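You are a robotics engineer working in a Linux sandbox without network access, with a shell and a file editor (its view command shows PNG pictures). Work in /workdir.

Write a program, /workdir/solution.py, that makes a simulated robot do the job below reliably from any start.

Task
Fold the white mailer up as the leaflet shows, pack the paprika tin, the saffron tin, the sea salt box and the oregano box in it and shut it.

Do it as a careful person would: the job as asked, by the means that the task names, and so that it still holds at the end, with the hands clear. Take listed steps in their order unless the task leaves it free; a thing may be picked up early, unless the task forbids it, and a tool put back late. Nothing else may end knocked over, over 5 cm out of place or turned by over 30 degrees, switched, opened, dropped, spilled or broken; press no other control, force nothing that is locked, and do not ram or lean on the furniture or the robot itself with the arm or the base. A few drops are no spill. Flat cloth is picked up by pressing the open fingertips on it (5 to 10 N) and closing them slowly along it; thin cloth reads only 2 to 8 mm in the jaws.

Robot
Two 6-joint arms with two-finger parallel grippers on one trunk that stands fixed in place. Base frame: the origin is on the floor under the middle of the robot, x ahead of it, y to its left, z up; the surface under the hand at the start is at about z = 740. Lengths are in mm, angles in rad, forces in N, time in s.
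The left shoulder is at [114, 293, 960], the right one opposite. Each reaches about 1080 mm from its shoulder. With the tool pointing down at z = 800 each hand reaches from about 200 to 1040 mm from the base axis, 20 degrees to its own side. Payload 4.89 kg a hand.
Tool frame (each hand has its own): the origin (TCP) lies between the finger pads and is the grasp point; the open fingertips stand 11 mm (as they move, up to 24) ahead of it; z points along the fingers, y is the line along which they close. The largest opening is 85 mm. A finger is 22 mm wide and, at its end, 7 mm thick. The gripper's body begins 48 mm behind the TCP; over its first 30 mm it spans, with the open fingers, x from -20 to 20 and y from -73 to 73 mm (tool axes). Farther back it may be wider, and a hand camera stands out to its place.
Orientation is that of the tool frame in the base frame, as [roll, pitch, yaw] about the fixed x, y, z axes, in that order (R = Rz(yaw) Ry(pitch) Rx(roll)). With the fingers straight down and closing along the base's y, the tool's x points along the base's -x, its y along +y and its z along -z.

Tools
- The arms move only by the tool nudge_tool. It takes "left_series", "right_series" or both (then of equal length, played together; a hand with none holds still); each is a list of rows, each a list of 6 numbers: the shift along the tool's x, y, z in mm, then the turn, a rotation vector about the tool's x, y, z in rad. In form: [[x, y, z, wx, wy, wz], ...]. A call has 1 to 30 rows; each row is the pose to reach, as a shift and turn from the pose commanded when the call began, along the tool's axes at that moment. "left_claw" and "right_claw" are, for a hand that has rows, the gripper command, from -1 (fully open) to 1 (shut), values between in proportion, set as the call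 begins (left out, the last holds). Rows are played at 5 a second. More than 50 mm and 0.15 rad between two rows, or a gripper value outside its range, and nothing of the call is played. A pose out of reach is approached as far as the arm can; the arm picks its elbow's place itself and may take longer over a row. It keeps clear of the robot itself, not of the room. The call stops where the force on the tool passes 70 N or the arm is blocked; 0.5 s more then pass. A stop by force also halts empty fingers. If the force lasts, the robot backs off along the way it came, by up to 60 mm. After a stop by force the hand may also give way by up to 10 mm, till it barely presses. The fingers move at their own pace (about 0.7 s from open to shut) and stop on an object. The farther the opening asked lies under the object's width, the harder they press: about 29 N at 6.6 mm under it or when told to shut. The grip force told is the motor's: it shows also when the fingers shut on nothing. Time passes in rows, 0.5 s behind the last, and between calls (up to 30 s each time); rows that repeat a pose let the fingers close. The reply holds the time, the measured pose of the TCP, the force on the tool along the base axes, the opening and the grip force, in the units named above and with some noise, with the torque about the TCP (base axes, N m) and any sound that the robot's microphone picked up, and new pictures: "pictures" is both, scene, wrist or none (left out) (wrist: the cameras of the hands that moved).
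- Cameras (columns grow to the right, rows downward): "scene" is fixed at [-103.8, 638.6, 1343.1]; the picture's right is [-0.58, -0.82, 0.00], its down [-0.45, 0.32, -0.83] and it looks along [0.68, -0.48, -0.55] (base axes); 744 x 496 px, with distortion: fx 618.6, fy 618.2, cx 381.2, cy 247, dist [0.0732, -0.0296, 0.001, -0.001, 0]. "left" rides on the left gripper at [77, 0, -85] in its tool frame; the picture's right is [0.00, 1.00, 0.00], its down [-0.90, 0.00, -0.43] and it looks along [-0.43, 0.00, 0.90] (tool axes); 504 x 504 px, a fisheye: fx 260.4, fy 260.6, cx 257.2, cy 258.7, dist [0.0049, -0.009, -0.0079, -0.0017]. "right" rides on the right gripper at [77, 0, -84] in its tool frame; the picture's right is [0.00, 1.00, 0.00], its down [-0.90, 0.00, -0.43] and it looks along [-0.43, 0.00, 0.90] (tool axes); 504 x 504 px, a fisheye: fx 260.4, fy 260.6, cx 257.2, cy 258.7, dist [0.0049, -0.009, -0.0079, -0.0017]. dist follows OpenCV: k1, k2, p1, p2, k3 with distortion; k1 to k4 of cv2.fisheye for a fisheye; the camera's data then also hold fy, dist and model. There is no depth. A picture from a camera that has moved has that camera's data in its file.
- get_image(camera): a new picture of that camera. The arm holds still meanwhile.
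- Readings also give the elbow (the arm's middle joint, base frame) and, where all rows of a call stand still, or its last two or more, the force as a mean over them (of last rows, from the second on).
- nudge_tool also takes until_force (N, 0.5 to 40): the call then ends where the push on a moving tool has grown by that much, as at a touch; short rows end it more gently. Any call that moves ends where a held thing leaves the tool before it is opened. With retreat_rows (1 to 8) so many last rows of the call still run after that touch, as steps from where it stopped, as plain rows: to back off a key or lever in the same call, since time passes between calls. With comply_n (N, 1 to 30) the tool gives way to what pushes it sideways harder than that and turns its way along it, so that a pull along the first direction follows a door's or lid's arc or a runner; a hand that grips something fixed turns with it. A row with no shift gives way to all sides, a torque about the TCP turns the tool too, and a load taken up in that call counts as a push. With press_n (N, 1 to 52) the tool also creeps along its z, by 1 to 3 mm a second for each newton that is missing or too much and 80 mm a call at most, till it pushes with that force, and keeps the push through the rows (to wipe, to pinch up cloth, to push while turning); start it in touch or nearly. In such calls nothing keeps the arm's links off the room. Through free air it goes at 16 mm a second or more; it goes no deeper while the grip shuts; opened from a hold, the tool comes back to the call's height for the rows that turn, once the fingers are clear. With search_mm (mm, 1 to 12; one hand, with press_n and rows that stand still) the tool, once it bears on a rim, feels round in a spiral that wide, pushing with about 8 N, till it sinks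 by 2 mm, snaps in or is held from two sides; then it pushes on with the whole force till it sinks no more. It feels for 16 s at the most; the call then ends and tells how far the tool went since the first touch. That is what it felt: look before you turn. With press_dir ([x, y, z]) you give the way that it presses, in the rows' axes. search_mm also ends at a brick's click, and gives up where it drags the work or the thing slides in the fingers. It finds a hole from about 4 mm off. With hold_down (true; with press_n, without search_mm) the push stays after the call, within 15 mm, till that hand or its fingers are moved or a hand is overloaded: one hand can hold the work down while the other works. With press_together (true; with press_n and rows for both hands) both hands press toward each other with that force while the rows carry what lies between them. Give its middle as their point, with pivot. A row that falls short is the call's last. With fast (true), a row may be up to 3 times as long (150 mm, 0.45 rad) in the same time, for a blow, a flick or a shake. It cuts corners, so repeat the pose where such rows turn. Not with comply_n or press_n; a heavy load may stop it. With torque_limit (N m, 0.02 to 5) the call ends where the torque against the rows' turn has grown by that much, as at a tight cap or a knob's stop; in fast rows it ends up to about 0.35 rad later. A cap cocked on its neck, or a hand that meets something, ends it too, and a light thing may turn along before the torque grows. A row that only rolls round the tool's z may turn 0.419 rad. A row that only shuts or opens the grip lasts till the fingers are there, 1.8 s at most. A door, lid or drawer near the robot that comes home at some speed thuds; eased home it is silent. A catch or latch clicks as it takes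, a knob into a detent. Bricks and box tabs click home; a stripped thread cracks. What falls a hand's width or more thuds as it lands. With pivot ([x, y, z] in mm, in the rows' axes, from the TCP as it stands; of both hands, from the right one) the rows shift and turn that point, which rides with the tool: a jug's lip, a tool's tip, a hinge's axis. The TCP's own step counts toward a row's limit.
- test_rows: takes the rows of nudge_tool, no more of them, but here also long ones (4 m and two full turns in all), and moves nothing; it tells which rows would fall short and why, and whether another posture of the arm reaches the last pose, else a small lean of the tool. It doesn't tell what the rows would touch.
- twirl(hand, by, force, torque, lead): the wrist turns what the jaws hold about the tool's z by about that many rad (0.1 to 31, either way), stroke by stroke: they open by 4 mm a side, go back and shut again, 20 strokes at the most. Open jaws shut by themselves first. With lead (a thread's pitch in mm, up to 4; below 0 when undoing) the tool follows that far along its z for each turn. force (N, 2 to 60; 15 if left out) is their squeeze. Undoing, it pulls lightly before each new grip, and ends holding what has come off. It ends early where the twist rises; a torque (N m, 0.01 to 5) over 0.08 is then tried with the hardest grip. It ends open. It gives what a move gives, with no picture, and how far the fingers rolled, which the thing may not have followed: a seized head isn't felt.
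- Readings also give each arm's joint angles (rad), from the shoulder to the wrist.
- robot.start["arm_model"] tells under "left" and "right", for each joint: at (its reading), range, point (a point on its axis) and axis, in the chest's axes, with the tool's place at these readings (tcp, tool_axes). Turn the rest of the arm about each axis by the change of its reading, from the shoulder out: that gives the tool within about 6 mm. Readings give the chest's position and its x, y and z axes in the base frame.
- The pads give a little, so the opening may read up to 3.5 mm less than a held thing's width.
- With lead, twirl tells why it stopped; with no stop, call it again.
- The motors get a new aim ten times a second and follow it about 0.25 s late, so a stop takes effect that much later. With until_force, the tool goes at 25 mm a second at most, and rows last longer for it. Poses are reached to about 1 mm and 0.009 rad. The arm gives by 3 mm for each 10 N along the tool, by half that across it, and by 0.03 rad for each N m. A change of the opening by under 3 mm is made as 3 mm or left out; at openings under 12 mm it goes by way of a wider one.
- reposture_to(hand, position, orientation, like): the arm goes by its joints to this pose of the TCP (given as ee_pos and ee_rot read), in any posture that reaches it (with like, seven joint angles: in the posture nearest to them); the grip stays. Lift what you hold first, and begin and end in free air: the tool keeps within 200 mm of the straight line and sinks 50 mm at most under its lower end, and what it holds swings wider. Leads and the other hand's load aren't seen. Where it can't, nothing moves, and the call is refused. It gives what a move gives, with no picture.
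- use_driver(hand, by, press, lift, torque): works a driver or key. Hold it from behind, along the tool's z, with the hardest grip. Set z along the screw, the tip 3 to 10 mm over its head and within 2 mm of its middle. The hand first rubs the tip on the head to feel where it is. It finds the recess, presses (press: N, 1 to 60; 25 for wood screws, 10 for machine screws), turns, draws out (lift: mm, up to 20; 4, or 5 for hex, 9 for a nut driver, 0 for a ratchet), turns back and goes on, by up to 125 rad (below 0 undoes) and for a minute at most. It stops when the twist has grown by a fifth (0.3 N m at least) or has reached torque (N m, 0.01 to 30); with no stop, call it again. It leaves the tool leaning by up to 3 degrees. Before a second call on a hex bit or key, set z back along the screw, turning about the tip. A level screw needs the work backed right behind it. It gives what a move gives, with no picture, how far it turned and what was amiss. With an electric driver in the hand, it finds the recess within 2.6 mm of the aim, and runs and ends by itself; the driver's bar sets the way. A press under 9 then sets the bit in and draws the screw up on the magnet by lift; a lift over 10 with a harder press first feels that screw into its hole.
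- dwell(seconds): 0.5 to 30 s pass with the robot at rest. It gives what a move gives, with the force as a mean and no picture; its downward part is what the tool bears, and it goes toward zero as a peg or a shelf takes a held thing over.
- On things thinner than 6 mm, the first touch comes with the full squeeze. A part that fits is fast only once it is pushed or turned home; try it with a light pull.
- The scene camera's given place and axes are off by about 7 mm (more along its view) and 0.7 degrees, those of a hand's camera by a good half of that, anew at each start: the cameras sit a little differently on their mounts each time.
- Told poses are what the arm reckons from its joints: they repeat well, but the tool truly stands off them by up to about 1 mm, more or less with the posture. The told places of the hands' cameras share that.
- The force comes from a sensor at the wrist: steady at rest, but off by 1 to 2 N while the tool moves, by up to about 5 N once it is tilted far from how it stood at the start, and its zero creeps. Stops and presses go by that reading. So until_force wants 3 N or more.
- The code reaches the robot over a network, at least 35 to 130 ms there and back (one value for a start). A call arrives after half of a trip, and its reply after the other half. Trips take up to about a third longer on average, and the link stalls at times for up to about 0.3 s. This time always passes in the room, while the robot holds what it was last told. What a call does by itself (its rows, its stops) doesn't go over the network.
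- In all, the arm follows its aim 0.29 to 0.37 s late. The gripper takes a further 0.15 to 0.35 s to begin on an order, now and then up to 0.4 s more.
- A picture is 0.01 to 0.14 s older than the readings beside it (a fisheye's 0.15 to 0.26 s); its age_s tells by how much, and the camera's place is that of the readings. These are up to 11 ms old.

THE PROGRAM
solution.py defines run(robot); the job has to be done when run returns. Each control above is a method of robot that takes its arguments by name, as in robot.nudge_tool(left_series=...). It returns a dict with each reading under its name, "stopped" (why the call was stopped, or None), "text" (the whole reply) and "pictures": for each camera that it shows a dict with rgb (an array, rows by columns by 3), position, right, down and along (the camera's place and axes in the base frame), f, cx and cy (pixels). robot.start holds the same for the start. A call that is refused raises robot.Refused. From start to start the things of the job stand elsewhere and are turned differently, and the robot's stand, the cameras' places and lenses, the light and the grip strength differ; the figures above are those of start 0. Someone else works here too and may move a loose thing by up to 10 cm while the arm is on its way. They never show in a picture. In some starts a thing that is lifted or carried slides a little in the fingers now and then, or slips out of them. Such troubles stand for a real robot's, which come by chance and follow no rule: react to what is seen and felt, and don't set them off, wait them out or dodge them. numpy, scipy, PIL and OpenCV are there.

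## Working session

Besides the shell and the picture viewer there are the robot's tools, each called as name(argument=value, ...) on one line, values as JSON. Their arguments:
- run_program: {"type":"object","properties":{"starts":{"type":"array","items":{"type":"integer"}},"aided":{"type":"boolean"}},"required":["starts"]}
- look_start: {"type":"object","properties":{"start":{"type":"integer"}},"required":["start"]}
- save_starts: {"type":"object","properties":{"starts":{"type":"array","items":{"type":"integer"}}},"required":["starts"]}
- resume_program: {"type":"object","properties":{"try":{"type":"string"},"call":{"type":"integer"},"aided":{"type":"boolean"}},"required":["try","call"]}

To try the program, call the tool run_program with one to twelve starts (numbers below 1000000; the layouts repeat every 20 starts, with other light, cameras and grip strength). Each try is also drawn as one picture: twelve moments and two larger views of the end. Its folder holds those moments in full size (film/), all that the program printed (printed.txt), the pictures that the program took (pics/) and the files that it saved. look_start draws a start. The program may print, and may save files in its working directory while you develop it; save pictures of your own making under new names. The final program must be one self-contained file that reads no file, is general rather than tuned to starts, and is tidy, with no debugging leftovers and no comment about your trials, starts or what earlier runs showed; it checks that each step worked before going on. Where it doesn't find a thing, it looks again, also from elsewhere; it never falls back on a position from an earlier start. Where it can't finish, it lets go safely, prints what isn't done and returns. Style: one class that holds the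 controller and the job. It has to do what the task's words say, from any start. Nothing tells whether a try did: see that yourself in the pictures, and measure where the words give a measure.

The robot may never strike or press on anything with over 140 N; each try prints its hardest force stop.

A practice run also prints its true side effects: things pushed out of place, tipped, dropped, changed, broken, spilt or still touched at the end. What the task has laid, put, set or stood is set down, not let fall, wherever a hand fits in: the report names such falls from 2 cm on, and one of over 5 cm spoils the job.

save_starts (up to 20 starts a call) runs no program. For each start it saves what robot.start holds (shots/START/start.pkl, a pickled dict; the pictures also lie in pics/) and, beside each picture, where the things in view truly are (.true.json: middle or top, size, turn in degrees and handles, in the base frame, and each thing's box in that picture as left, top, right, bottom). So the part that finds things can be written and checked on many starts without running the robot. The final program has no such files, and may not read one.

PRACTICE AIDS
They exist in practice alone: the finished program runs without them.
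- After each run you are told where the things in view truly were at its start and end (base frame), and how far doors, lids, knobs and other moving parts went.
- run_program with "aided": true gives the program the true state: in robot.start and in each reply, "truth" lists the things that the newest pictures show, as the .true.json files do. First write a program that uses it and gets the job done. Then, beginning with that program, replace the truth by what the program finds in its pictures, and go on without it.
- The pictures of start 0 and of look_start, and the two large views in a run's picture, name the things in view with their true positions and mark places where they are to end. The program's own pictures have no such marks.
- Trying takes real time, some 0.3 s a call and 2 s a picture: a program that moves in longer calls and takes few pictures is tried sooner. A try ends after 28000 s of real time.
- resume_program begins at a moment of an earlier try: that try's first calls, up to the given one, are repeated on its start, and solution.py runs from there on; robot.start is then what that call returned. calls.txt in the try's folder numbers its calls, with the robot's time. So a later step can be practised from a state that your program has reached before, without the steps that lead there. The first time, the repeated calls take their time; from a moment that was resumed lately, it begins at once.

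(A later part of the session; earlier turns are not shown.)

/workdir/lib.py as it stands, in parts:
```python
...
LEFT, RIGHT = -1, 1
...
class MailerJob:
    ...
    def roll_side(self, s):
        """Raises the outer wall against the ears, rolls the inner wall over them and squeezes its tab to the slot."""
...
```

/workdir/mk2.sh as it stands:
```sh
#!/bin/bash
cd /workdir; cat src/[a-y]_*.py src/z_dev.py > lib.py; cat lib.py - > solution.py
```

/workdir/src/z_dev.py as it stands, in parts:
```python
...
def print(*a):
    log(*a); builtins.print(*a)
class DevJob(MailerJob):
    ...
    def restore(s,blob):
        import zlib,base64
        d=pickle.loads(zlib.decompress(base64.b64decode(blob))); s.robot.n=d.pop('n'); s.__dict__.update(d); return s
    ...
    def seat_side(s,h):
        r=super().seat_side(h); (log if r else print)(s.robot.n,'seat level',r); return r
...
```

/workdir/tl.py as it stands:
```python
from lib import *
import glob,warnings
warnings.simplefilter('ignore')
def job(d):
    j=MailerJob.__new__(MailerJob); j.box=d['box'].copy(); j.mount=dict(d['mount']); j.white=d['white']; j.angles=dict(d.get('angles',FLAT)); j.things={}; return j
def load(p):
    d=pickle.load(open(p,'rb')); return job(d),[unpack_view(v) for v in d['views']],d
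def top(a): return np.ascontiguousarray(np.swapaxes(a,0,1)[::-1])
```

```bash
cd /workdir && cat src/e_things.py
```

```text
    def find(self, name):
        """Looks over the whole table for a thing that is not where it was last seen."""
        for place in ((260, 540, 0), (400, 440, 0), (260, 680, -10), (110, 480, 0)):
            found = self.spot(self.overview(*place))
            self.things.update({k: v for k, v in found.items() if k not in self.packed})
            if name in found:
                return
        raise Trouble(f'the {name} was not found')

    def inspect(self, hand, name, tip, tool, level=0.0):
        """Where a thing lies below this pose in the table frame, or None. Further views get round glare."""
        for offset in ((0, 0, 0), (30, 25, -50), (30, -25, -50)):
            self.move(hand, (tip + tool @ offset, tool), 75, frame=TABLE, rest=3, roughly=True)
            seen = self.spot([self.snap(hand)], tip, level).get(name)
            if seen is not None:
                return seen
        return None

    def hand_for(self, name):
        return RIGHT if self.things[name][0] > self.box[0] else LEFT

    def hand_fits(self, tip, tool, width):
        """Whether a hand at this pose in the table frame is clear of the leaflet and of the mailer's raised panels."""
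        middles, radii = hand_balls(tip, tool, width)
        rims = to_table(self.box, place_rims(self.angles, RIM_PANEL, RIM_POINT))
        gaps = np.linalg.norm(rims[rims[:, 2] > 10, None] - middles, axis=-1) - radii
        return (gaps > 0).all() and (self.to_leaflet[cell(middles)] + 0.4 * middles[:, 2] > radii).all()

    def free_grip(self, name, anyhow):
        """Tool axes, the side between the fingers and an opening that leave all else alone, or None.

        Only a plain grip across the thing suits packing. Anyhow allows one along it, and a lean for places close to the shoulder.
        """
        place = self.things[name]
        length, width = THINGS[name][:2]
        others = [(other, THINGS[k][1::-1]) for k, other in self.things.items() if k != name and k not in self.packed]
        grips = [(wrap(place[2] + a), length if a % 180 else width, lean)
                 for a in range(0, 360, 90 if anyhow else 180) for lean in (range(-24, 25, 8) if anyhow else [0])]
        for spin, side, lean in sorted(grips, key=lambda grip: abs(grip[0]) + 100 * (grip[1] == length) + 20 * abs(grip[2])):
            tool = down(spin) @ turn((0, 1, 0), lean)
            wrist = place[:2] - WRIST * tool[:2, 2]
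            if abs(spin) > 115 or np.linalg.norm(wrist - self.shoulder[self.hand_for(name)]) < NEAREST:
                continue
            for opening in (side + 18, side + 9):
                if (all(self.hand_fits(vec(*place[:2], z), tool, opening) for z in (GRIP_HEIGHT, 62, 120))
                        and not any(overlap((*place[:2], spin), (opening + 32, 27 + abs(lean) / 2), *other) for other in others)):
                    return tool, side, opening
        return None

    def pick(self, hand, name, anyhow=False):
        """Looks at a thing from just above it, takes it and lifts it clear of the others. Tells whether it holds it."""
        for _ in range(4):
            place, grip = self.things[name], self.free_grip(name, anyhow)
            if grip is None or hand != self.hand_for(name):
                return False
            tool, side, opening = grip
            here, attitude = self.pose(hand, TABLE)
            if np.linalg.norm(here[:2] - place[:2]) > 40:
                way = [(vec(*here[:2], max(here[2], 190)), attitude), (vec(*place[:2], 190), tool)]
                self.move(hand, way, frame=TABLE, rest=0)
            seen = self.inspect(hand, name, vec(*place[:2], 62), tool)
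            if seen is None:
                self.move(hand, (vec(*place[:2], 230), tool), frame=TABLE)
                self.find(name)
                return False
            self.things[name] = seen
            if np.linalg.norm(seen[:2] - place[:2]) < 10 and abs(wrap(seen[2] - place[2], 180)) < 12:
                break
        else:
            return False
        tool = turn(UP, wrap(seen[2] - place[2], 180)) @ tool
        self.move(hand, (vec(*seen[:2], 45), tool), opening, frame=TABLE, rest=3)
        if not self.move(hand, (vec(*seen[:2], GRIP_HEIGHT), tool), frame=TABLE, step=5, until_force=10):
            self.grip(hand, side - 8, rest=5)
            self.laden = hand
            if abs(self.opening(hand) - side + 1.5) < 4 and self.carry(hand, [(vec(*seen[:2], GRIP_HEIGHT + 25), tool)], TABLE, 8):
                return True
        self.let_go(hand, opening)
        return False

    def carry(self, hand, way, frame=None, step=22):
        """Tells whether the thing is still in the fingers at the end of the way."""
        before = self.opening(hand)
        return not self.move(hand, way, frame=frame, step=step, carrying=True) and self.opening(hand) > before - 3

    def set_down(self, hand, side, depth):
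        """Lowers the thing till it rests, and lets go of it."""
        self.shift(hand, -UP * depth, step=2.5, until_force=4, carrying=True)
        self.let_go(hand, side + 6)

    def let_go(self, hand, opening):
        self.grip(hand, opening)
        self.laden = None
        tip, tool = self.pose(hand)
        self.move(hand, (vec(*tip[:2], max(tip[2], 75)), tool), step=15)

    def park(self, name, keep_out):
        """Sets a thing down at the nearest free place outside the mapped area."""
        hand = self.hand_for(name)
        self.stand_by(-hand)
        if not self.pick(hand, name, anyhow=True):
            return
        tool, side = self.pose(hand, TABLE)[1], self.width[hand] + 8
        free = (distance_to(keep_out) > 48) & (self.on_table > 60) & (self.to_leaflet > 90)
        free &= (hand * MAP[..., 0] > 100) & (abs(MAP[..., 0]) < 540) & (MAP[..., 1] > 280) & (MAP[..., 1] < 800)
        free &= np.linalg.norm(MAP - self.shoulder[hand], axis=-1) > NEAREST + 20 + WRIST * np.linalg.norm(tool[:2, 2])
        for other, place in self.things.items():
            if other != name and other not in self.packed:
                free &= np.linalg.norm(MAP - place[:2], axis=-1) > 105
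        here = self.things[name][:2]
        goal = MAP[free][np.linalg.norm(MAP[free] - here, axis=-1).argmin()] if free.any() else here
        spin = np.degrees(np.arctan2(-tool[1, 1], -tool[0, 1]))
        square = turn(UP, (0 if side == THINGS[name][1] else hand * 90) - spin) @ tool
        way = [(vec(*goal, GRIP_HEIGHT + z), attitude) for z, attitude in ((25, tool), (25, square), (10, square))]
        if self.carry(hand, way, TABLE):
            self.things[name] = vec(*goal, 0)
            self.set_down(hand, side, 16)
        else:
            self.let_go(hand, side + 6)
            self.find(name)

    # ------------------------------------------------------------------ making room

    def clearance(self, box):
        """How far the flat blank at this pose is from the leaflet."""
        return self.to_leaflet[cell(to_table(box, RIM_POINT))].min()

    def work_place(self):
        """Square before the robot, clear of the leaflet, with table under the fingers at the front wall's edge."""
        def merit(v):
            box = vec(0, v, 0)
            return min(self.clearance(box), self.on_table[cell(to_table(box, (0, -105, 0)))], 26) - abs(v - 520) / 100
        return vec(0, max(np.arange(340, 700, MAP_STEP), key=merit), 0)

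    def plan_slide(self, goal):
        """Poses that lead the blank to the goal, drawn back from the leaflet where it would swing into it."""
        start, end = to_table(self.box, BALANCE), to_table(goal, BALANCE)
        count = int(max(np.linalg.norm(end - start) / 15, abs(self.box[2]) / 5)) + 2
        path = []
        for k in np.linspace(0, 1, count + 1)[1:]:
            spin = self.box[2] * (1 - k)
            box = np.r_[(start + (end - start) * k - turn(UP, spin) @ BALANCE)[:2], spin]
            while self.clearance(box) < min(18, self.clearance(goal)):
                box[1] -= 2
            path.append(box)
        return [self.box] + path

    @staticmethod
    def in_nook(corner, spin, gap):
        """The pose of jaws, open by 80, with one finger's pad and side in an inside corner and the other over the board."""
        inward = -np.sign(corner)
        along = abs(turn(UP, spin)[:, 0]).round() * inward
        return corner + along * (40 - gap) - (inward - along) * (11 + gap), turn(np.cross(along, UP), 3.5) @ down(spin)

    def cage(self, path):
        """For each hand, the poses that close a finger in on an inside corner of the blank and keep it there along this path."""
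        middle, stages = path[len(path) // 2], [(path[0], 3.0)] + [(box, 0.8) for box in path]

        def ways(corners):
            poses = {}
            for s, corner in zip(HANDS, sorted(corners, key=lambda corner: to_table(middle, corner)[0])):
                poses[s] = []
                for box, gap in stages:
                    tip, tool = self.in_nook(corner, 90 * round((s * 20 - middle[2]) / 90), gap)
                    poses[s].append((to_table(box, tip), turn(UP, box[2]) @ tool))
            return poses

        def merit(corners):
            way, places = ways(corners), np.array([to_table(box, corners) for box in path])
            apart = min(right[0][0] - left[0][0] for left, right in zip(way[LEFT], way[RIGHT]))
            fits = all(self.hand_fits(*pose, 80) for pose in way[LEFT] + way[RIGHT])
            return fits * 100 + min(35, self.on_table[cell(places)].min()) + apart / 20
        return ways(max(NOOKS, key=merit))

    def slide(self, path):
        """Cages the blank between two fingers that skim the table, and leads it along the path."""
        ways, skimming, level = self.cage(path), 2.9, {}
        for z in (120, 30, 10):
            self.play({s: (ways[s][0][0] + UP * z, ways[s][0][1]) for s in HANDS}, 80, TABLE, rest=2)
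        for s in HANDS:
            level[s] = self.pose(s)[0][2] - 0.5 if self.lower(s, 11, force=3, step=0.7) else skimming + 0.7
            self.shift(s, UP * (level[s] - self.pose(s)[0][2]))
        if max(level.values()) < skimming + 1:              # else a finger stands on the blank
            ways = {s: [(tip + UP * level[s], tool) for tip, tool in ways[s]] for s in HANDS}
            self.play(ways, frame=TABLE, step=5, until_force=10)
            self.box = path[-1]
        self.play({s: (self.pose(s)[0] + UP * 50, self.pose(s)[1]) for s in HANDS}, step=10)

    @staticmethod
    def around_tray(box):
        """The part of the table where the open mailer would be in a hand's way."""
        return patch(np.r_[to_table(box, (0, 70, 0))[:2], box[2]], 215, 150)

    def work_area(self, path):
        """The part of the table that the blank sweeps on this path, and that the hands need for folding at its end."""
        swept = np.any([self.blank_mask(box) for box in path], 0)
        fingers = np.zeros_like(swept)
        for box in path[1:]:
            fingers[cell(to_table(box, NOOKS))] = True
        final = distance_to(self.blank_mask(path[-1]) > 0) < 40
        return (distance_to(swept) < 16) | (distance_to(fingers) < 46) | final | patch(path[-1], 385, 55) | self.around_tray(path[-1])

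    def review(self):
        """Looks from above at the flat blank and the things around it."""
        views = self.overview(250, self.box[1] + 70, 0)
        self.things.update(self.spot(views))
        if not self.measure(views):
            box = self.find_flat_blank(views)
            self.box = self.box if box is None else box
            self.look(HANDS)

    def pin_blank(self):
        self.hold(LEFT, (-5, 14, 6), down(0, -20, 20), 40)

    def make_room(self):
        """Moves the things out of the way, slides the blank to the work place and holds it down there."""
        goal = self.work_place()
        for attempt in range(12):
            for name in THINGS:
                if name not in self.things:
                    self.find(name)
            placed = (abs(self.box - goal) < vec(20, 6, 3) * (1 if attempt < 6 else 2)).all()
            path = [self.box] if placed else self.plan_slide(goal)
            area = self.work_area(path)
            in_the_way = [name for name, place in self.things.items()
                          if (patch(place, THINGS[name][1] / 2, THINGS[name][0] / 2) & area).any()]
            if in_the_way:
                for name in sorted(in_the_way, key=lambda name: -abs(self.things[name][0])):
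                    self.park(name, area)
            elif not placed:
                strokes = int(abs(self.box[2]) / 76) + 1
                self.slide(path[:(len(path) - 1) // strokes + 1])
            else:
                self.stand_by(RIGHT)
                self.pin_blank()
                if abs(self.box - path[0]).max() < 8:       # else it has been moved meanwhile
                    return
                self.release(LEFT)
            self.review()
        raise Trouble('the blank could not be brought to a clear place')
```

```bash
cd /workdir && cat src/g_shut.py src/h_work.py src/z_dev.py; cat blob.py
```

```text
    # ------------------------------------------------------------------ packing

    def put_in(self, hand, name):
        """Carries a thing low around the open lid, lifts it over the side wall and sets it down in its place."""
        _, width, _, u, layer = THINGS[name]
        level, over = CARD + 18.5 * layer, GRIP_HEIGHT + 69
        tip, tool = self.pose(hand)
        aside = hand * max(hand * tip[0], 225)
        way = [(vec(aside, *tip[1:]), tool)] if tip[1] > 0 else []
        if not self.carry(hand, way + [(vec(hand * 225, 0, tip[2]), down())]):
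            return False
        self.glance(-hand)
        if not self.carry(hand, [(vec(*p), down()) for p in ((hand * 165, 0, tip[2]), (hand * 135, 0, over), (u, 0, over))]):
            return False
        if not self.carry(hand, [(vec(u, 0, level + GRIP_HEIGHT + 12), down())], step=10):
            return False
        self.set_down(hand, width, 18)
        return True

    def lies_packed(self, hand, name):
        """Looks into the mailer; tells whether the thing lies in its place."""
        u, layer = THINGS[name][3:]
        seen = self.inspect(hand, name, to_table(self.box, (u, 0, 115)), down(self.box[2]), CARD + 18.5 * layer)
        if seen is not None:
            self.things[name] = seen
            du, dv, _ = from_table(self.box, (*seen[:2], 0)) - (u, 0, 0)
            return abs(du) < 9 and abs(dv) < 10 and abs(wrap(seen[2] - self.box[2], 180)) < 15
        return False

    def pack(self, name):
        for _ in range(8):
            hand = self.hand_for(name)
            self.stand_by(-hand)
            if self.free_grip(name, anyhow=False) is None:
                self.park(name, self.around_tray(self.box))
            elif self.pick(hand, name):
                if not self.put_in(hand, name):
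                    self.let_go(hand, THINGS[name][1] + 6)
                    self.shift(hand, UP * 120)
                if self.lies_packed(hand, name):
                    self.packed.append(name)
                    return
                self.find(name)
        raise Trouble(f'the {name} could not be packed')

    # ------------------------------------------------------------------ shutting

    def crease_wings(self):
        """Pinches both wings and turns them in, then squeezes each against the lid so that it stays square."""
        lid = dict(self.angles)
        now = {s: lid['wing', s] for s in HANDS}

        def tool(s, slant):
            return axes((-s * cos(slant), -sin(slant), 0), (0, 0, s))

        def pinch(s, a, back=0):
            return on_panel(('wing', s), {**lid, ('wing', s): a}, vec(s * 104, 166, CARD / 2) - tool(s, 80)[:, 2] * back, tool(s, 80))

        def astride(s, u, lift, v=160):
            return on_panel('lid', lid, (s * u, v, CARD / 2 + lift), tool(s, 55))

        def both(way, width=None, **options):
            self.play({s: way(s) for s in HANDS}, width, **options)

        both(lambda s: [(vec(s * 130, 50, 240), down(s * 90)), pinch(s, now[s], 60)], 24)
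        both(lambda s: pinch(s, now[s]), step=12)
        both(lambda s: pinch(s, now[s]), 0, rest=5)
        both(lambda s: [pinch(s, a) for a in np.linspace(now[s], 105, 12)[1:]], rest=6)
        both(lambda s: [pinch(s, a) for a in steps(105, 58, 10)])
        both(lambda s: pinch(s, 58), 20, rest=4)
        both(lambda s: pinch(s, 58, 50), step=12)
        both(lambda s: [astride(s, 135, 7, 215), astride(s, 125, 7)], 30)
        both(lambda s: astride(s, 62, 7), step=6)
        for width, lift in ((20, 5), (7, 2)):
            both(lambda s: astride(s, 60, lift), width, rest=8)
        both(lambda s: astride(s, 60, 7), 34, rest=4)
        both(lambda s: astride(s, 125, 7), step=8)
        both(lambda s: (vec(s * 170, 50, 230), down(s * 90, s * 20, 10)))

    def fold_wings(self):
        wings = [('wing', s) for s in HANDS]
        self.look(HANDS)
        self.crease_wings()
        self.look(HANDS, dict.fromkeys(wings, 93), dict.fromkeys(wings, (0, 110)))
        require(all(self.angles[wing] > 83 for wing in wings), 'a wing does not stay in')
        self.loose -= set(wings)

    def crease_flap(self):
        """Pinches the tuck flap and turns it past square."""
        lid, now, tool = self.angles['lid'], self.angles['flap'], axes((sin(40), -cos(40), 0), -UP)

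        def at(a, back=0):
            angles = {**self.angles, 'lid': lid - (a - now) / 13.5, 'flap': a}
            return on_panel('flap', angles, vec(-5, 227, CARD / 2) - tool[:, 2] * back, tool)

        self.move(LEFT, [(vec(-60, 40, 270), down(-90)), at(now, 70)], 24)
        self.move(LEFT, at(now), step=12)
        self.grip(LEFT, 0, rest=5)
        self.move(LEFT, [at(a) for a in steps(now, 108, 10)], rest=4)
        self.move(LEFT, [at(a) for a in steps(108, 58, 10)])
        self.grip(LEFT, 22)
        self.move(LEFT, at(58, 55), step=12)

    def hold_wall(self):
        self.hold(RIGHT, (76, -22, 61), down(90, 30), 30)

    def fold_flap(self):
        self.hold_wall()
        self.crease_flap()
        self.look([LEFT], {'flap': 55}, {'flap': (0, 80)})
        require(self.angles['flap'] > 42, 'the flap does not stay folded')

    @staticmethod
    def finger_on(name, angles, v, lean, width, side, gap=0):
        """The pose of jaws, open along v, whose front (side -1) or rear (side 1) finger bears on a panel's outside."""
        tool = down(-90, 0, lean)
        point, panel = on_panel(name, {'back': 90, **angles}, (0, v, 0))
        away, out = -panel[:, 2], side * vec(0, cos(lean), -sin(lean))
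        return point - out * width / 2 + away * (gap - min(0, 7 * out @ away, (14 * out - 8 * tool[:, 2]) @ away)), tool

    def by_flap(self, lid, gap=0):
        """The front finger on the flap draws the lid over."""
        flap = np.interp(lid, (-30, 0, 14, 34), (55, 62, 69, 85))
        point, tool = self.finger_on('flap', {'lid': lid, 'flap': flap}, 232, np.interp(lid, (-30, 0, 34), (30, 22, 2)), 44, -1, gap)
        return point, tool @ turn((0, 1, 0), np.interp(lid, (-30, 0), (-18, 0)))       # the slant spares the arm's reach

    def by_corner(self, lid, width=36, reach=27):
        """One finger drives the lid while the other keeps the flap bent enough to pass behind the front wall."""
        flap = np.interp(lid, (34, 45, 55, 62, 70), (85, 98, 110, 112, 108))
        along_lid, along_flap = vec(sin(lid), -cos(lid)), vec(-sin(lid + flap), cos(lid + flap))
        front = reach + CARD / 2 * sin(flap / 2) / cos(flap / 2)
        foot = along_lid @ along_flap * front
        span = along_lid * (foot + np.sqrt(foot ** 2 - front ** 2 + width ** 2)) - along_flap * front
        lean = -np.degrees(np.arctan2(span[1], span[0]))
        point, tool = self.finger_on('flap', {'lid': lid, 'flap': flap}, 204.2 + reach, lean, width, -1)
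        return point + (0, 5, 0), tool

    def tuck(self):
        """Draws the lid over and leads its flap in behind the front wall, with the other hand behind the box."""
        self.hold_wall()
        point, tool = self.by_flap(-30, 15)
        self.move(LEFT, [(vec(-40, 20, 260), down(-90)), (point + (0, -10, 55), tool), (point, tool)], 44)
        self.move(LEFT, [self.by_flap(a) for a in steps(-35, 14, 6)], step=12)
        self.release(RIGHT)
        self.move(RIGHT, self.aim((0, 0, 40), 340, 80, 55))
        self.move(LEFT, [self.by_flap(a) for a in steps(14, 34, 5)], step=8, rest=2)
        self.angles.update(lid=31, flap=84)
        seen = self.measure([self.snap(s) for s in HANDS], {'lid': (-30, 40)})
        require(seen and self.angles['lid'] > 22, 'the lid did not come over')
        tool = down(90, 15, 35)
        self.move(RIGHT, [(vec(150, 70, 160), down(90, 25, 10))] + [(vec(*p), tool) for p in ((60, 100, 110), (0, 80, 50), (0, 66, 40))])
        self.move(RIGHT, (vec(0, 53, 40), tool), step=2, rest=2)
        self.nudge_box(0, -3)                                   # it now lies against that finger
        self.move(LEFT, self.by_corner(34), 36, rest=3)
        self.move(LEFT, [self.by_corner(a) for a in steps(34, 69, 4)], step=5)
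        self.move(LEFT, [self.finger_on('lid', {'lid': a}, 168.6, lean, 36, 1)
                         for a, lean in ((71, -20), (73, -5), (76, 0), (80, 0), (85, 5), (90, 5))], step=3)
        self.press(LEFT, 8, rest=10)
        home = self.tip(LEFT)[2] < 57.5
        self.release(LEFT, 80)
        self.move(RIGHT, [(vec(0, 85, 55), tool), (vec(60, 100, 130), tool)])
        return home

    def shut(self):
        home = self.angles['lid'] > 83 or self.tuck()
        self.loose.clear()
        self.look(HANDS, {'lid': 91, 'flap': 88}, cases=[{'lid': a, 'flap': b} for a in range(-30, 80, 4) for b in (45, 60, 100)])
        require(home and self.angles['lid'] > 83, 'the flap did not go in')

    # ------------------------------------------------------------------ the job

    def retire(self):
        """Sets down what is held, lets go of the mailer and lifts both hands clear."""
        for hand in sorted(HANDS, key=lambda hand: hand in self.holding):
            try:
                self.take_measured(hand)
                if hand == self.laden:
                    self.set_down(hand, self.opening(hand), self.pose(hand)[0][2])
                if hand in self.holding:
                    self.release(hand)
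                tip, tool = self.pose(hand)
                if tip[2] < 200:
                    self.grip(hand, min(85, self.opening(hand) + 12))
                    back = tip - tool[:, 2] * 50
                    self.move(hand, [(back, tool), (vec(*back[:2], max(back[2], 220)), tool)], step=15, roughly=True)
            except Trouble as trouble:
                print(f'The {NAME[hand]} hand could not be lifted clear: {trouble}.')

    def plan(self):
        """The steps in their order: name, action, and the creases that it may leave at any angle if it breaks off."""
        plan = [('finding the blank', self.survey, None), ('making room', self.make_room, []),
                ('the front wall', self.fold_front, ['front']),
                ('the back wall', self.fold_back, ['back', 'lid', ('back ear', RIGHT)])]
        for s in (RIGHT, LEFT):
            plan += [(f'the {NAME[s]} ears', partial(self.fold_ears, s), [('back ear', s), ('front ear', s)])]
        for s in (LEFT, RIGHT):
            plan += [(f'the {NAME[s]} side strip', partial(self.lift_side, s), [('outer', s), ('inner', s)])]
        for s, walls in ((RIGHT, ['front', 'back']), (LEFT, [])):
            plan += [(f'the {NAME[s]} side wall', partial(self.lock_side, s), walls + [('outer', s), ('top', s), ('inner', s)])]
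        plan += [(f'packing the {name}', partial(self.pack, name), []) for name in THINGS]
        return plan + [("the lid's wings", self.fold_wings, [('wing', s) for s in HANDS]),
                       ('the tuck flap', self.fold_flap, ['lid', 'flap']), ('shutting the lid', self.shut, ['lid', 'flap'])]

    def attempt(self, name, action, creases):
        """Does one step; after trouble it lets go, sees how the mailer stands and tries again. Tells whether it is done."""
        for number in range(4):
            self.retrying = number > 0
            try:
                if self.retrying and creases is not None:
                    self.look(HANDS, scans={crease: (-50 if crease == 'lid' else 0, 100) for crease in creases})
                action()
                return True
            except (Trouble, ValueError) as trouble:
                print(f'Trouble with {name}: {trouble}.')
                self.retire()
        return False

    def work(self):
        plan = self.plan()
        for number, step in enumerate(plan):
            if not self.attempt(*step):
                print(f'Not done: {", ".join(step[0] for step in plan[number:])}.')
                return
        print('The mailer is folded, packed and shut.')

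import pickle, time, traceback
SH={'left inner wall':('inner',-1),'left wall top':('top',-1),'left outer wall':('outer',-1),'right inner wall':('inner',1),'right wall top':('top',1),'right outer wall':('outer',1),'front wall':'front','back wall':'back','lid':'lid','tuck flap':'flap','left front ear':('front ear',-1),'right front ear':('front ear',1),'left back ear':('back ear',-1),'right back ear':('back ear',1),'left lid wing':('wing',-1),'right lid wing':('wing',1)}
def short(n): return {'front':'F','back':'B','lid':'lid','flap':'T','floor':'fl'}[n] if isinstance(n,str) else 'LR'[n[1]>0]+{'inner':'i','top':'t','outer':'o','front ear':'Fe','back ear':'Be','wing':'w'}[n[0]]
class Spy:
    def __init__(s,robot): s.r=robot; s.start=robot.start; s.Refused=robot.Refused; s.T={}; s.n=0; s.fresh={}; s.note(robot.start)
    def note(s,rep):
        t=rep.get('truth')
        if t:
            for x in (t['things'] if isinstance(t,dict) else t): s.T[x['name']]=x; s.fresh[x['name']]=x
        return rep
    def __getattr__(s,k):
        def f(**kw):
            s.n+=1
            if k=='nudge_tool': s.fresh={}
            return s.note(getattr(s.r,k)(**kw))
        return f
    def angles(s): return {SH[n[13:]]:x['now'] for n,x in s.fresh.items() if n[13:] in SH}
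    def box(s):
        b=s.fresh.get('white mailer')
        if not b: return None
        A=[(0,0)];Q=[b['centre'][:2]]; ang=s.angles(); pl=fold(ang)
        for n,k in SH.items():
            if k not in ang: continue
            par,p,_,_=PANELS[k]; p=vec(*p,1.35)
            if k[0][-3:]=='ear': p[1]=78.4*(1 if k[0][0]=='b' else -1)
            if k[0]=='wing': p[1]=152
            q=par
            while q in ang: q=PANELS[q][0]
            if q!='floor': continue
            A.append((pl[par][0]@p+pl[par][1])[:2]); Q.append(s.fresh['white mailer '+n]['pivot'][:2])
        A=np.array(A,float);Q=np.array(Q,float); Q=np.c_[-Q[:,1],Q[:,0]]; a=A-A.mean(0); c=Q-Q.mean(0); y0=b['yaw']+90
        H=a.T@c+1e4*np.array([[cos(y0),sin(y0)],[0,0]]); y=np.degrees(np.arctan2(H[0,1]-H[1,0],H[0,0]+H[1,1]))
        return np.r_[Q.mean(0)-turn(UP,y)[:2,:2]@A.mean(0),y]
def pack_view(v): return {k:(x.astype(np.uint8) if k=='rgb' else x) for k,x in v.items() if k!='light'}
def unpack_view(v):
    v=dict(v); v['rgb']=v['rgb'].astype(np.float32); v['light']=cv2.GaussianBlur(v['rgb']@PALE,(0,0),.6); return v
import os,builtins
def log(*a):
    with open('log.txt','a') as f: builtins.print(*a,file=f)
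def print(*a):
    log(*a); builtins.print(*a)
class DevJob(MailerJob):
    trace=(); peek=()
    def __init__(s,robot):
        super().__init__(Spy(robot)); s.k=0; s.t0=time.time(); s.last=''
    STATE=('mount','white','box','angles','loose','things','packed','on_table','to_leaflet','width','tcp','tool','holding')
    def state(s): return pickle.loads(pickle.dumps({k:getattr(s,k) for k in s.STATE}))
    def mark(s,tag):
        log(f'== {tag} call {s.robot.n} t={s.reply["time_s"]:.0f} real={time.time()-s.t0:.0f}'); tag=='shut' and builtins.print('DONE'); pickle.dump(dict(s.state(),n=s.robot.n),open(f'state_{tag}.pkl','wb'))
    def restore(s,blob):
        import zlib,base64
        d=pickle.loads(zlib.decompress(base64.b64decode(blob))); s.robot.n=d.pop('n'); s.__dict__.update(d); return s
    def who(s): return '/'.join(f.name for f in traceback.extract_stack()[:-2] if f.name in MailerJob.__dict__ and f.name not in('look','move','measure','work','attempt','play'))[-28:]
    def measure(s,views,scans=None,cases=()):
        st=s.state(); ok=super().measure(views,scans,cases); A=s.robot.angles(); b=s.robot.box(); s.k+=1
        pickle.dump(dict(st,on_table=None,to_leaflet=None,views=[pack_view(v) for v in views],scans=scans,cases=cases,A=A,tb=b,who=s.who()),open(f'm{s.robot.n:03d}.pkl','wb'))
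        o=f'{s.robot.n} {s.who()} q={s.agreement(views):.2f} box={s.box[0]:.0f},{s.box[1]:.0f},{s.box[2]:.0f}'
        if b is not None and max(abs(s.box-b)*[1,1,2])>1.2: o+=' ERR'+str(np.round(s.box-b,1))
        new={}
        for n in PANELS:
            if n in s.loose or n in A and abs(A[n]-s.angles[n])>3:
                new[n]=round(s.angles[n]); bad=n in A and abs(A[n]-s.angles[n])>3
                if bad or abs(new[n]-getattr(s,'old',{}).get(n,0))>2: o+=f' {short(n)}={new[n]}'+(f'({A[n]:.0f})' if bad else '')
        s.old=new
        loud=not ok or s.agreement(views)<.65 or b is not None and max(abs(s.box-b)*[1,1,2])>2.6 or any(abs(A[n]-s.angles[n])>(5 if n in (scans or {}) or n=='lid' else 14) for n in A)
        (print if loud else log)(o); return ok
    def pick(s,hand,name,*a,**k):
        r=super().pick(hand,name,*a,**k); (log if r else print)(s.robot.n,s.who(),'pick',name,r,np.round(s.things[name]),round(s.opening(hand),1)); return r
    def map_table(s,views):
        pickle.dump(dict(views=[pack_view(v) for v in views],T=s.robot.T,box=s.box,mount=s.mount,white=s.white),open('survey.pkl','wb')); super().map_table(views)
    def spot(s,views,around=None,level=0.0):
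        r=super().spot(views,around,level)
        pickle.dump(dict(views=[pack_view(v) for v in views],around=around,level=level,T=s.robot.fresh,box=s.box,mount=s.mount,white=s.white,angles=s.angles),open(f's{s.robot.n:03d}.pkl','wb')); return r
    def slide(s,path):
        super().slide(path); log(s.robot.n,'slide',np.round(path[0]),np.round(path[-1]),'moved' if s.box is path[-1] else 'ABORTED')
    def seat_side(s,h):
        r=super().seat_side(h); (log if r else print)(s.robot.n,'seat level',r); return r
    def lies_packed(s,hand,name):
        r=super().lies_packed(hand,name); t=s.robot.fresh.get(name); (log if r else print)(s.robot.n,'packed',name,r,np.round(from_table(s.box,(*s.things[name][:2],0))[:2]),round(s.things[name][2]-s.box[2]),t and (np.round(from_table(s.box,s.from_base(t['centre'],True))),round(t['yaw']))); return r
    def play(s,ways,*a,**k):
        r=super().play(ways,*a,**k); stop=s.reply['stopped']
        if stop and 'as much as was asked' not in stop: (log if 'roll_side' in s.who() and 'held thing' in stop else print)(s.robot.n,s.who(),'STOP',stop[:100])
        for l in s.reply['text'].split('\n'):
            if l.startswith('heard') or 'short' in l: (log if 'click' in l else print)(s.robot.n,s.who(),l[:150])
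        if any(w in s.who() for w in s.trace):
            if s.peek: s.robot.get_image(camera=NAME[list(ways)[0]])
            print('  ',s.robot.n,s.who()[-14:],*[f"{NAME[h][0]} {','.join(f'{x:.1f}' for x in s.tip(h))} F {','.join(f'{x:.1f}' for x in s.force(h))} w{s.opening(h):.0f}" for h in ways],*[f'{short(n)}={v:.0f}' for n,v in s.robot.angles().items() if short(n) in s.peek])
        for h in ways:
            e=np.linalg.norm(s.measured(h)[0]-s.tcp[h]); f=s.force(h)
            if (e>7 and 'release' not in s.who()) or np.linalg.norm(f)>(48 if 'press_n' in k else 26): print(s.robot.n,s.who(),'OFF',NAME[h],round(e,1),np.round(s.tip(h)),np.round(f))
        return r
    def retire(s):
        print('  at',s.robot.n,[l[:200] for l in s.reply['text'].split('\n') if 'reach' in l],traceback.format_exc()[-400:] if 'ValueError' in traceback.format_exc() else '')
        for c in ('scene','left','right'): s.robot.get_image(camera=c)
        log({short(k):round(v) for k,v in s.robot.angles().items()}); super().retire()
    def stages(s,first=None,last=None):
        S=s.plan(); N='survey room front back earsR earsL stripL stripR lockR lockL p1 p2 p3 p4 wings flap shut'.split()
        try:
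            for n,f in list(zip(N,S))[N.index(first or N[0]):N.index(last or N[-1])+1]:
                if not s.attempt(*f): print('FAILED',n); return
                s.mark(n)
        except Exception as e:
            print('CRASHED',s.robot.n,traceback.format_exc()[-700:])
"""blob.py run file  -> prints BLOB=... for a resume at that state (measure dumps are re-measured)"""
import sys,zlib,base64
from tl import *
run,f=sys.argv[1:3]; run=glob.glob(f'runs/{run}*')[0]; d=pickle.load(open(f'{run}/{f}.pkl','rb'))
if 'views' in d:
    j=MailerJob.__new__(MailerJob); j.__dict__.update(d); j.measure([unpack_view(v) for v in d['views']],d['scans'],d.get('cases',()))
    d={k:getattr(j,k) for k in DevJob.STATE}; d['n']=int(f[1:])
if d['on_table'] is None:
    r=pickle.load(open(glob.glob(f'runs/{sys.argv[3]}*/state_room.pkl')[0] if len(sys.argv)>3 else f'{run}/state_room.pkl','rb')); d.update(on_table=r['on_table'],to_leaflet=r['to_leaflet'])
for k in ('on_table','to_leaflet'): d[k]=d[k].round().astype(np.float32)
import builtins; print=builtins.print
print("BLOB=%r"%base64.b64encode(zlib.compress(pickle.dumps(d))).decode()); print('call',d['n'],file=sys.stderr)
```

```bash
cd /workdir && ls runs | tail -15; sed -n 236,268p runs/071_start37/calls.txt | cut -c1-200; python3 blob.py 071_start37 m241 > v/blob; (cat v/blob; cat <<'EOF'
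def run(robot):
    j=DevJob(robot).restore(BLOB); j.trace=('roll_side','seat_side'); j.peek=('Lo','Lt','Li')
    j.roll_side(LEFT); j.seat_side(LEFT)
EOF
) | ./mk2.sh
```

```text
067_start3
068_start8
069_start8
070_start3
070_start4
070_start5
070_start6
070_start8
070_start9
071_start30
071_start32
071_start34
071_start35
071_start36
071_start37
236 529.5 s nudge_tool
237 531.8 s nudge_tool
238 534.2 s nudge_tool
239 536.5 s nudge_tool
240 536.6 s get_image
241 536.6 s get_image
242 541.5 s nudge_tool
243 543.6 s nudge_tool
244 545.5 s nudge_tool
245 547.8 s nudge_tool
246 549.3 s nudge_tool
247 550.8 s nudge_tool
248 553.9 s nudge_tool
249 556.5 s nudge_tool
250 558.0 s nudge_tool
251 560.1 s nudge_tool
252 562.2 s nudge_tool
253 564.5 s nudge_tool
254 566.6 s nudge_tool
255 568.9 s nudge_tool
256 571.0 s nudge_tool
257 572.9 s nudge_tool
258 574.9 s nudge_tool
259 576.2 s nudge_tool
260 578.9 s nudge_tool
261 581.0 s nudge_tool
262 583.5 s nudge_tool
263 586.0 s nudge_tool
264 588.9 s nudge_tool
265 592.3 s nudge_tool
266 592.4 s get_image
267 592.4 s get_image
268 594.1 s get_imagecall 241
```

resume_program(try="071_start37", call=241, aided=true)

```text
start 37: the program ran to its end; ended at 586 s after 43 calls; force stops 0; side effects: kit box is still touched; picture: runs/072_start37/film.png
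truly, at the start (base frame, mm): white mailer middle [417.0, -10.0, 741.0], turned -97.0 degrees; paprika tin middle [515.0, 223.0, 749.0], turned -89.0 degrees; white mailer inside top [421.0, -10.0, 743.0], turned -97.0 degrees; saffron tin middle [512.0, -234.0, 748.0], turned -95.0 degrees; sea salt box middle [352.0, -267.0, 749.0], turned -55.0 degrees; oregano box middle [386.0, 269.0, 749.0], turned -78.0 degrees; white mailer left back ear middle [506.0, 87.0, 741.0], turned to 0.0 degrees (shut 90.0, open 0.0); white mailer left inner wall middle [438.0, 163.0, 741.0], turned to -0.0 degrees (shut 90.0, open 0.0); white mailer left wall top middle [435.0, 134.0, 741.0], turned to -0.0 degrees (shut 90.0, open 0.0); white mailer left lid wing middle [583.0, 67.0, 741.0], turned to 0.0 degrees (shut 90.0, open 0.0); white mailer left outer wall middle [431.0, 104.0, 741.0], turned to -0.0 degrees (shut 90.0, open 0.0); white mailer right lid wing middle [560.0, -124.0, 741.0], turned to 0.0 degrees (shut 90.0, open 0.0); white mailer right back ear middle [480.0, -126.0, 741.0], turned to 0.0 degrees (shut 90.0, open 0.0); white mailer right inner wall middle [396.0, -183.0, 741.0], turned to -0.0 degrees (shut 90.0, open 0.0); white mailer right wall top middle [400.0, -154.0, 741.0], turned to -0.0 degrees (shut 90.0, open 0.0); white mailer right outer wall middle [403.0, -124.0, 741.0], turned to -0.0 degrees (shut 90.0, open 0.0)
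truly, at the end (base frame, mm): white mailer middle [476.0, 0.0, 741.0], turned -91.0 degrees; paprika tin middle [575.0, 269.0, 749.0], turned 0.0 degrees; white mailer inside top [480.0, 0.0, 743.0], turned -91.0 degrees; sea salt box middle [352.0, -267.0, 749.0], turned -55.0 degrees; oregano box middle [386.0, 269.0, 749.0], turned -78.0 degrees; white mailer right inner wall middle [475.0, -81.0, 768.0], turned to 84.6 degrees (shut 90.0, open 0.0); white mailer right outer wall middle [474.0, -88.0, 768.0], turned to 89.5 degrees (shut 90.0, open 0.0); white mailer right wall top middle [475.0, -85.0, 794.0], turned to 94.6 degrees (shut 90.0, open 0.0); white mailer front wall middle [424.0, 1.0, 768.0], turned to 88.6 degrees (shut 90.0, open 0.0); white mailer back wall middle [528.0, 0.0, 768.0], turned to 88.6 degrees (shut 90.0, open 0.0); white mailer left inner wall middle [477.0, 99.0, 799.0], turned to 78.7 degrees (shut 90.0, open 0.0); white mailer left lid wing middle [556.0, 95.0, 838.0], turned to -0.0 degrees (shut 90.0, open 0.0); white mailer left wall top middle [477.0, 123.0, 786.0], turned to 29.1 degrees (shut 90.0, open 0.0); white mailer left back ear middle [507.0, 87.0, 767.0], turned to 85.1 degrees (shut 90.0, open 0.0); white mailer left front ear middle [447.0, 88.0, 767.0], turned to 85.1 degrees (shut 90.0, open 0.0); white mailer left outer wall middle [477.0, 106.0, 762.0], turned to 50.7 degrees (shut 90.0, open 0.0)
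truly, parts that move: white mailer left back ear turns from 90 (shut) to 0 (open) degrees: 0 at the start, 0 to 144.7 on the way, 85.1 at the end; white mailer left inner wall turns from 90 (shut) to 0 (open) degrees: -0 at the start, -0 to 139.4 on the way, 78.7 at the end; white mailer left wall top turns from 90 (shut) to 0 (open) degrees: -0 at the start, -0 to 57.8 on the way, 29.1 at the end; white mailer left lid wing turns from 90 (shut) to 0 (open) degrees: 0 at the start, 0 to 0 on the way, -0 at the end; white mailer left outer wall turns from 90 (shut) to 0 (open) degrees: -0 at the start, -0.1 to 90.6 on the way, 50.7 at the end; white mailer right lid wing turns from 90 (shut) to 0 (open) degrees: 0 at the start, 0 to 0 on the way, 0 at the end; white mailer right back ear turns from 90 (shut) to 0 (open) degrees: 0 at the start, -11.7 to 144.2 on the way, 89.4 at the end; white mailer right inner wall turns from 90 (shut) to 0 (open) degrees: -0 at the start, -0 to 108.8 on the way, 84.6 at the end
   243 roll_side l -186.4,-0.2,21.7 F -5.4,-1.2,2.5 w28 Li=43 Lt=12 Lo=-0
   245 roll_side l -143.3,-0.1,65.3 F 0.2,-2.8,-2.3 w28 Li=26 Lt=5 Lo=49
   247 roll_side l -103.3,-0.1,67.4 F -0.5,-1.2,-1.7 w44 Lt=6 Li=28 Lo=77
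   249 roll_side l -75.8,0.2,63.2 F -1.8,-0.6,-1.3 w44 Lt=14 Li=42 Lo=90
   251 roll_side l -77.4,-0.4,60.6 F 0.7,-1.3,1.0 w36 Lt=14 Li=47 Lo=90
   253 roll_side l -80.4,-0.2,57.8 F 1.9,-1.8,2.2 w29 Lt=15 Li=58 Lo=87
   255 roll_side l -77.1,0.1,34.1 F 0.4,1.2,1.6 w28 Lt=11 Li=127 Lo=88
   257 roll_side l -73.6,-0.2,6.4 F 1.8,0.4,0.1 w34 Li=137 Lo=90 Lt=10
   259 roll_side l -75.0,-0.2,5.1 F 5.3,-0.2,-0.9 w29 Li=139 Lo=90 Lt=13
   261 roll_side l -78.1,-0.0,5.1 F 4.5,0.0,-0.5 w23 Li=132 Lo=90 Lt=29
   263 roll_side l -81.0,0.0,4.1 F 6.0,0.1,-0.8 w18 Li=128 Lo=90 Lt=41
   266 roll_side l -83.6,0.1,5.5 F -0.3,1.3,-0.6 w12 Li=123 Lo=90 Lt=54
   268 roll_side l -85.1,0.2,5.5 F 1.8,1.5,-0.6 w9 Li=122 Lo=90 Lt=58
   270 ide/grip/shift l -85.1,0.0,5.8 F 2.7,-1.2,-1.4 w14 Lo=90 Li=122 Lt=54
   272 ide/grip/shift l -84.8,-0.2,7.3 F 1.5,0.9,0.8 w26 Lo=90 Li=120 Lt=49
   274 roll_side l -85.1,0.2,71.9 F 0.8,-0.1,-0.6 w26 Li=79 Lt=29 Lo=52
   276 ide/grip/shift l -85.1,-0.2,72.2 F 0.8,-0.0,-0.6 w0 Li=79 Lt=29 Lo=52
   278 side/seat_side l -82.6,-0.6,62.4 F 0.2,0.3,-0.5 w0 Li=84 Lt=29 Lo=52
   280 de/lower/shift l -82.6,-0.4,55.4 F 0.5,0.5,0.0 w0 Li=91 Lt=31 Lo=50
   282 eat_side/press l -82.1,-0.4,54.7 F -1.9,-3.2,14.3 w0 Li=92 Lt=31 Lo=51
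   284 /release/shift l -82.2,-0.6,108.1 F 0.5,-0.4,-1.0 w0 Li=79 Lt=29
```

```bash
cd /workdir && cat > t11.py <<'EOF'
import glob,pickle,sys
from tl import *
import builtins; print=builtins.print
for run in sorted(glob.glob('runs/07[01]*')+glob.glob('runs/06[4-6]*')):
    out=[]
    for f in sorted(glob.glob(run+'/m*.pkl')):
        d=pickle.load(open(f,'rb'))
        if any(w in d['who'] for w in('draw_walls','lock_side')):
            A=d['A']; out.append(f"{f[-7:-4]}{d['who'][-5:]}:"+'/'.join(f"{A.get((k,s),-99):.0f}" for s in(-1,1) for k in('outer','top','inner')))
    print(run[5:],*out[:6])
EOF
python3 t11.py; cat tl.py
```

```text
064_start7
065_start7
066_start0 183_side:44/1/15/-99/-99/-99 196walls:34/1/15/-99/-99/-99 223_side:-99/-99/-99/90/94/85 230/hold:-99/-99/-99/90/94/85 256_side:90/94/85/-99/-99/-99
066_start1 196_side:44/1/15/-99/-99/-99 209walls:16/1/15/-99/-99/-99 235_side:-99/-99/-99/90/95/84 242/hold:-99/-99/-99/90/95/84 267_side:90/95/84/-99/-99/-99
066_start2 225_side:44/1/15/-99/-99/-99 238walls:30/1/15/-99/-99/-99 263_side:-99/-99/-99/90/94/85 270/hold:-99/-99/-99/90/94/85 296_side:90/95/84/-99/-99/-99
066_start3
066_start7 201_side:43/1/15/-99/-99/-99 214walls:20/1/15/-99/-99/-99 240_side:-99/-99/-99/90/93/86 247/hold:-99/-99/-99/90/93/87 273_side:90/95/84/-99/-99/-99
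066_start8 198_side:44/1/15/-99/-99/-99 211walls:30/1/14/-99/-99/-99 236_side:-99/-99/-99/90/95/84 243/hold:-99/-99/-99/90/95/84 269_side:90/95/84/-99/-99/-99
070_start3 204walls:43/1/16/-99/-99/-99 217walls:32/1/16/-99/-99/-99 243_side:-99/-99/-99/90/94/85 250/hold:-99/-99/-99/90/94/85 277_side:90/95/84/-99/-99/-99
070_start4 200walls:44/1/15/-99/-99/-99 213walls:24/1/15/-99/-99/-99 227walls:-99/-99/15/-99/1/15 240walls:12/1/15/-99/-99/15 266_side:-99/-99/-99/90/94/85 273/hold:-99/-99/-99/90/94/85
070_start5 197walls:44/1/14/-99/-99/-99 210walls:30/1/14/-99/-99/-99 236_side:-99/-99/-99/90/94/86 243/hold:-99/-99/-99/90/94/86 269_side:90/94/85/-99/-99/-99
070_start6 214walls:44/1/15/-99/-99/-99 227walls:30/1/15/-99/-99/-99 253_side:-99/-99/-99/90/95/84 260/hold:-99/-99/-99/90/95/84 287_side:90/95/84/-99/-99/-99
070_start8 198walls:43/1/15/-99/-99/-99 211walls:22/1/15/-99/-99/-99 235_side:-99/-99/-99/90/93/86 242/hold:-99/-99/-99/90/93/86 268_side:90/95/84/-99/-99/-99
070_start9 187walls:44/1/15/-99/-99/-99 200walls:22/1/14/-99/-99/-99 225_side:-99/-99/-99/90/95/84 232/hold:-99/-99/-99/90/95/84 257_side:90/95/84/-99/-99/-99
071_start30 225walls:-99/1/15/-99/1/15 238walls:33/1/15/-99/-99/-99 264_side:-99/-99/-99/89/92/87 271/hold:-99/-99/-99/89/92/87 298_side:90/95/84/-99/92/-99
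071_start32 209walls:-99/1/15/-99/1/15 222walls:22/1/15/-99/-99/-99 247_side:-99/-99/-99/90/92/87 254/hold:-99/-99/-99/90/92/87 280_side:90/95/84/-99/-99/-99
071_start34 207walls:-99/1/15/44/1/14 220walls:32/1/15/-99/-99/-99 246_side:-99/-99/15/90/95/84 253/hold:32/-99/-99/90/95/84 282_side:90/95/84/-99/95/-99
071_start35 215walls:-99/1/15/-99/1/15 228walls:28/1/15/-99/-99/-99 254_side:-99/-99/15/90/95/85 261/hold:32/-99/-99/90/94/85 288_side:90/95/84/-99/94/-99
071_start36 216walls:-99/1/15/44/1/16 229walls:33/1/15/-99/-99/-99 253_side:-99/-99/-99/90/95/84 260/hold:33/-99/-99/90/95/85 286_side:90/95/85/-99/95/-99
071_start37 195walls:-99/1/15/44/1/15 208walls:14/1/15/-99/-99/-99 234_side:-99/-99/-99/90/95/84 241/hold:-99/-99/-99/90/95/84 267_side:51/30/79/-99/95/-99 282/hold:51/-99/79/90/95/85
from lib import *
import glob,warnings
warnings.simplefilter('ignore')
def job(d):
    j=MailerJob.__new__(MailerJob); j.box=d['box'].copy(); j.mount=dict(d['mount']); j.white=d['white']; j.angles=dict(d.get('angles',FLAT)); j.things={}; return j
def load(p):
    d=pickle.load(open(p,'rb')); return job(d),[unpack_view(v) for v in d['views']],d
def top(a): return np.ascontiguousarray(np.swapaxes(a,0,1)[::-1])
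```

```bash
cd /workdir && for r in runs/07[01]*; do echo $r $(grep -h heard $r/log.txt | cut -c1-44 | tr '\n' '|'); done; grep -n "==" runs/071_start37/log.txt; cat src_066/h_work.py | sed -n 22,36p
```

```text
runs/070_start3
runs/070_start4 253 lock_side/roll_side heard: click|293 t_side/seat_side/lower/shift heard: clic|
runs/070_start5 262 t_side/seat_side/lower/shift heard: clic|
runs/070_start6 246 t_side/seat_side/lower/shift heard: clic|280 t_side/seat_side/lower/shift heard: clic|
runs/070_start8 226 at_side/seat_side/grip/shift heard: clic|261 t_side/seat_side/lower/shift heard: clic|
runs/070_start9 218 t_side/seat_side/lower/shift heard: clic|250 t_side/seat_side/lower/shift heard: clic|
runs/071_start30 257 t_side/seat_side/lower/shift heard: clic|291 t_side/seat_side/lower/shift heard: clic|
runs/071_start32 240 t_side/seat_side/lower/shift heard: clic|273 t_side/seat_side/lower/shift heard: clic|
runs/071_start34 239 t_side/seat_side/lower/shift heard: clic|269 lock_side/roll_side heard: click|
runs/071_start35 244 lock_side/roll_side heard: click|
runs/071_start36 243 lock_side/roll_side heard: click|279 t_side/seat_side/lower/shift heard: clic|
runs/071_start37 225 at_side/seat_side/grip/shift heard: clic|
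1:== survey call 18 t=16 real=27
8:== room call 65 t=122 real=107
10:== front call 80 t=165 real=160
14:== back call 112 t=245 real=269
17:== earsR call 129 t=291 real=325
20:== earsL call 147 t=341 real=389
23:== stripL call 164 t=381 real=444
27:== stripR call 190 t=440 real=516
33:== lockR call 234 t=522 real=610
                ('the front wall', self.fold_front), ('the back wall', self.fold_back),
                ('the ears and side strips', self.fold_sides), ('locking the side walls', self.lock_sides),
                ('packing', self.pack_all), ('shutting the lid', self.shut)]
        for number, (_, job) in enumerate(jobs):
            try:
                job()
            except Trouble as trouble:
                print(f'Stopped: {trouble}. Not done: {", ".join(name for name, _ in jobs[number:])}.')
                self.retire()
                return
        print('The mailer is folded, packed and shut.')
```

```bash
cd /workdir && for r in runs/070_start3 runs/070_start5 runs/071_start35; do echo "--- $r"; cat $r/printed.txt | cut -c1-160; grep -n -i "click\|level" $r/log.txt| cut -c1-160; done
```

```text
--- runs/070_start3
298 pack pick saffron tin False [324. 275. -90.] 75.2
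318 pack/pick/pick/carry STOP stopped in row 5 (right hand): the held thing left the tool; the commanded pose is now the measured 
320 pack pick saffron tin False [274. 410.   0.] 54.0
344 pack/pick/pick/carry STOP stopped in row 5 (right hand): the held thing left the tool; the commanded pose is now the measured 
346 pack pick sea salt box False [436. 474.   0.] 58.4
DONE
31:238 seat level True
35:272 seat level True
--- runs/070_start5
DONE
30:231 seat level True
34:262 t_side/seat_side/lower/shift heard: click
35:264 seat level True
--- runs/071_start35
DONE
31:244 lock_side/roll_side heard: click
32:249 seat level True
36:283 seat level True
```

```bash
cd /workdir && sed -n 26,38p runs/070_start3/log.txt | cut -c1-170; ls runs/070_start3 | head -50 | tr '\n' ' '; grep -rn "click" runs/070_start3/*.txt runs/071_start35/*.txt | head
```

```text
192 lift_side q=0.86 box=1,466,1 Li=13
199 lift_side q=0.85 box=1,466,1 Lo=44 Li=16
== stripL call 201 t=488 real=573
204 lock_side/draw_walls q=0.92 box=2,465,1
217 lock_side/draw_walls q=0.77 box=2,466,1 F=89 B=89 Lo=33 LFe=83 Ro=38 RBe=83 RFe=85
238 seat level True
243 lock_side q=0.85 box=-0,465,1 lid=-31 LFe=80 Ro=91 RBe=89 RFe=89
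== lockR call 243 t=571 real=669
250 lock_side/hold_floor/hold q=0.76 box=-0,465,1
272 seat level True
277 lock_side q=0.81 box=1,466,1 Lo=89 LBe=89 LFe=90
== lockL call 277 t=645 real=758
285 pack pick paprika tin True [-284.  316.   40.] 40.0
calls.txt film film.png log.txt m045.pkl m058.pkl m071.pkl m079.pkl m095.pkl m106.pkl m114.pkl m127.pkl m135.pkl m144.pkl m155.pkl m162.pkl m171.pkl m180.pkl m192.pkl m199.pkl m204.pkl m217.pkl m243.pkl m250.pkl m277.pkl m287.pkl m329.pkl m355.pkl m372.pkl m382.pkl m399.pkl m406.pkl m416.pkl m423.pkl m435.pkl pics printed.txt s018.pkl s022.pkl s034.pkl s045.pkl s058.pkl s071.pkl s281.pkl s294.pkl s298.pkl s303.pkl s314.pkl s323.pkl s336.pkl runs/071_start35/log.txt:31:244 lock_side/roll_side heard: click
```

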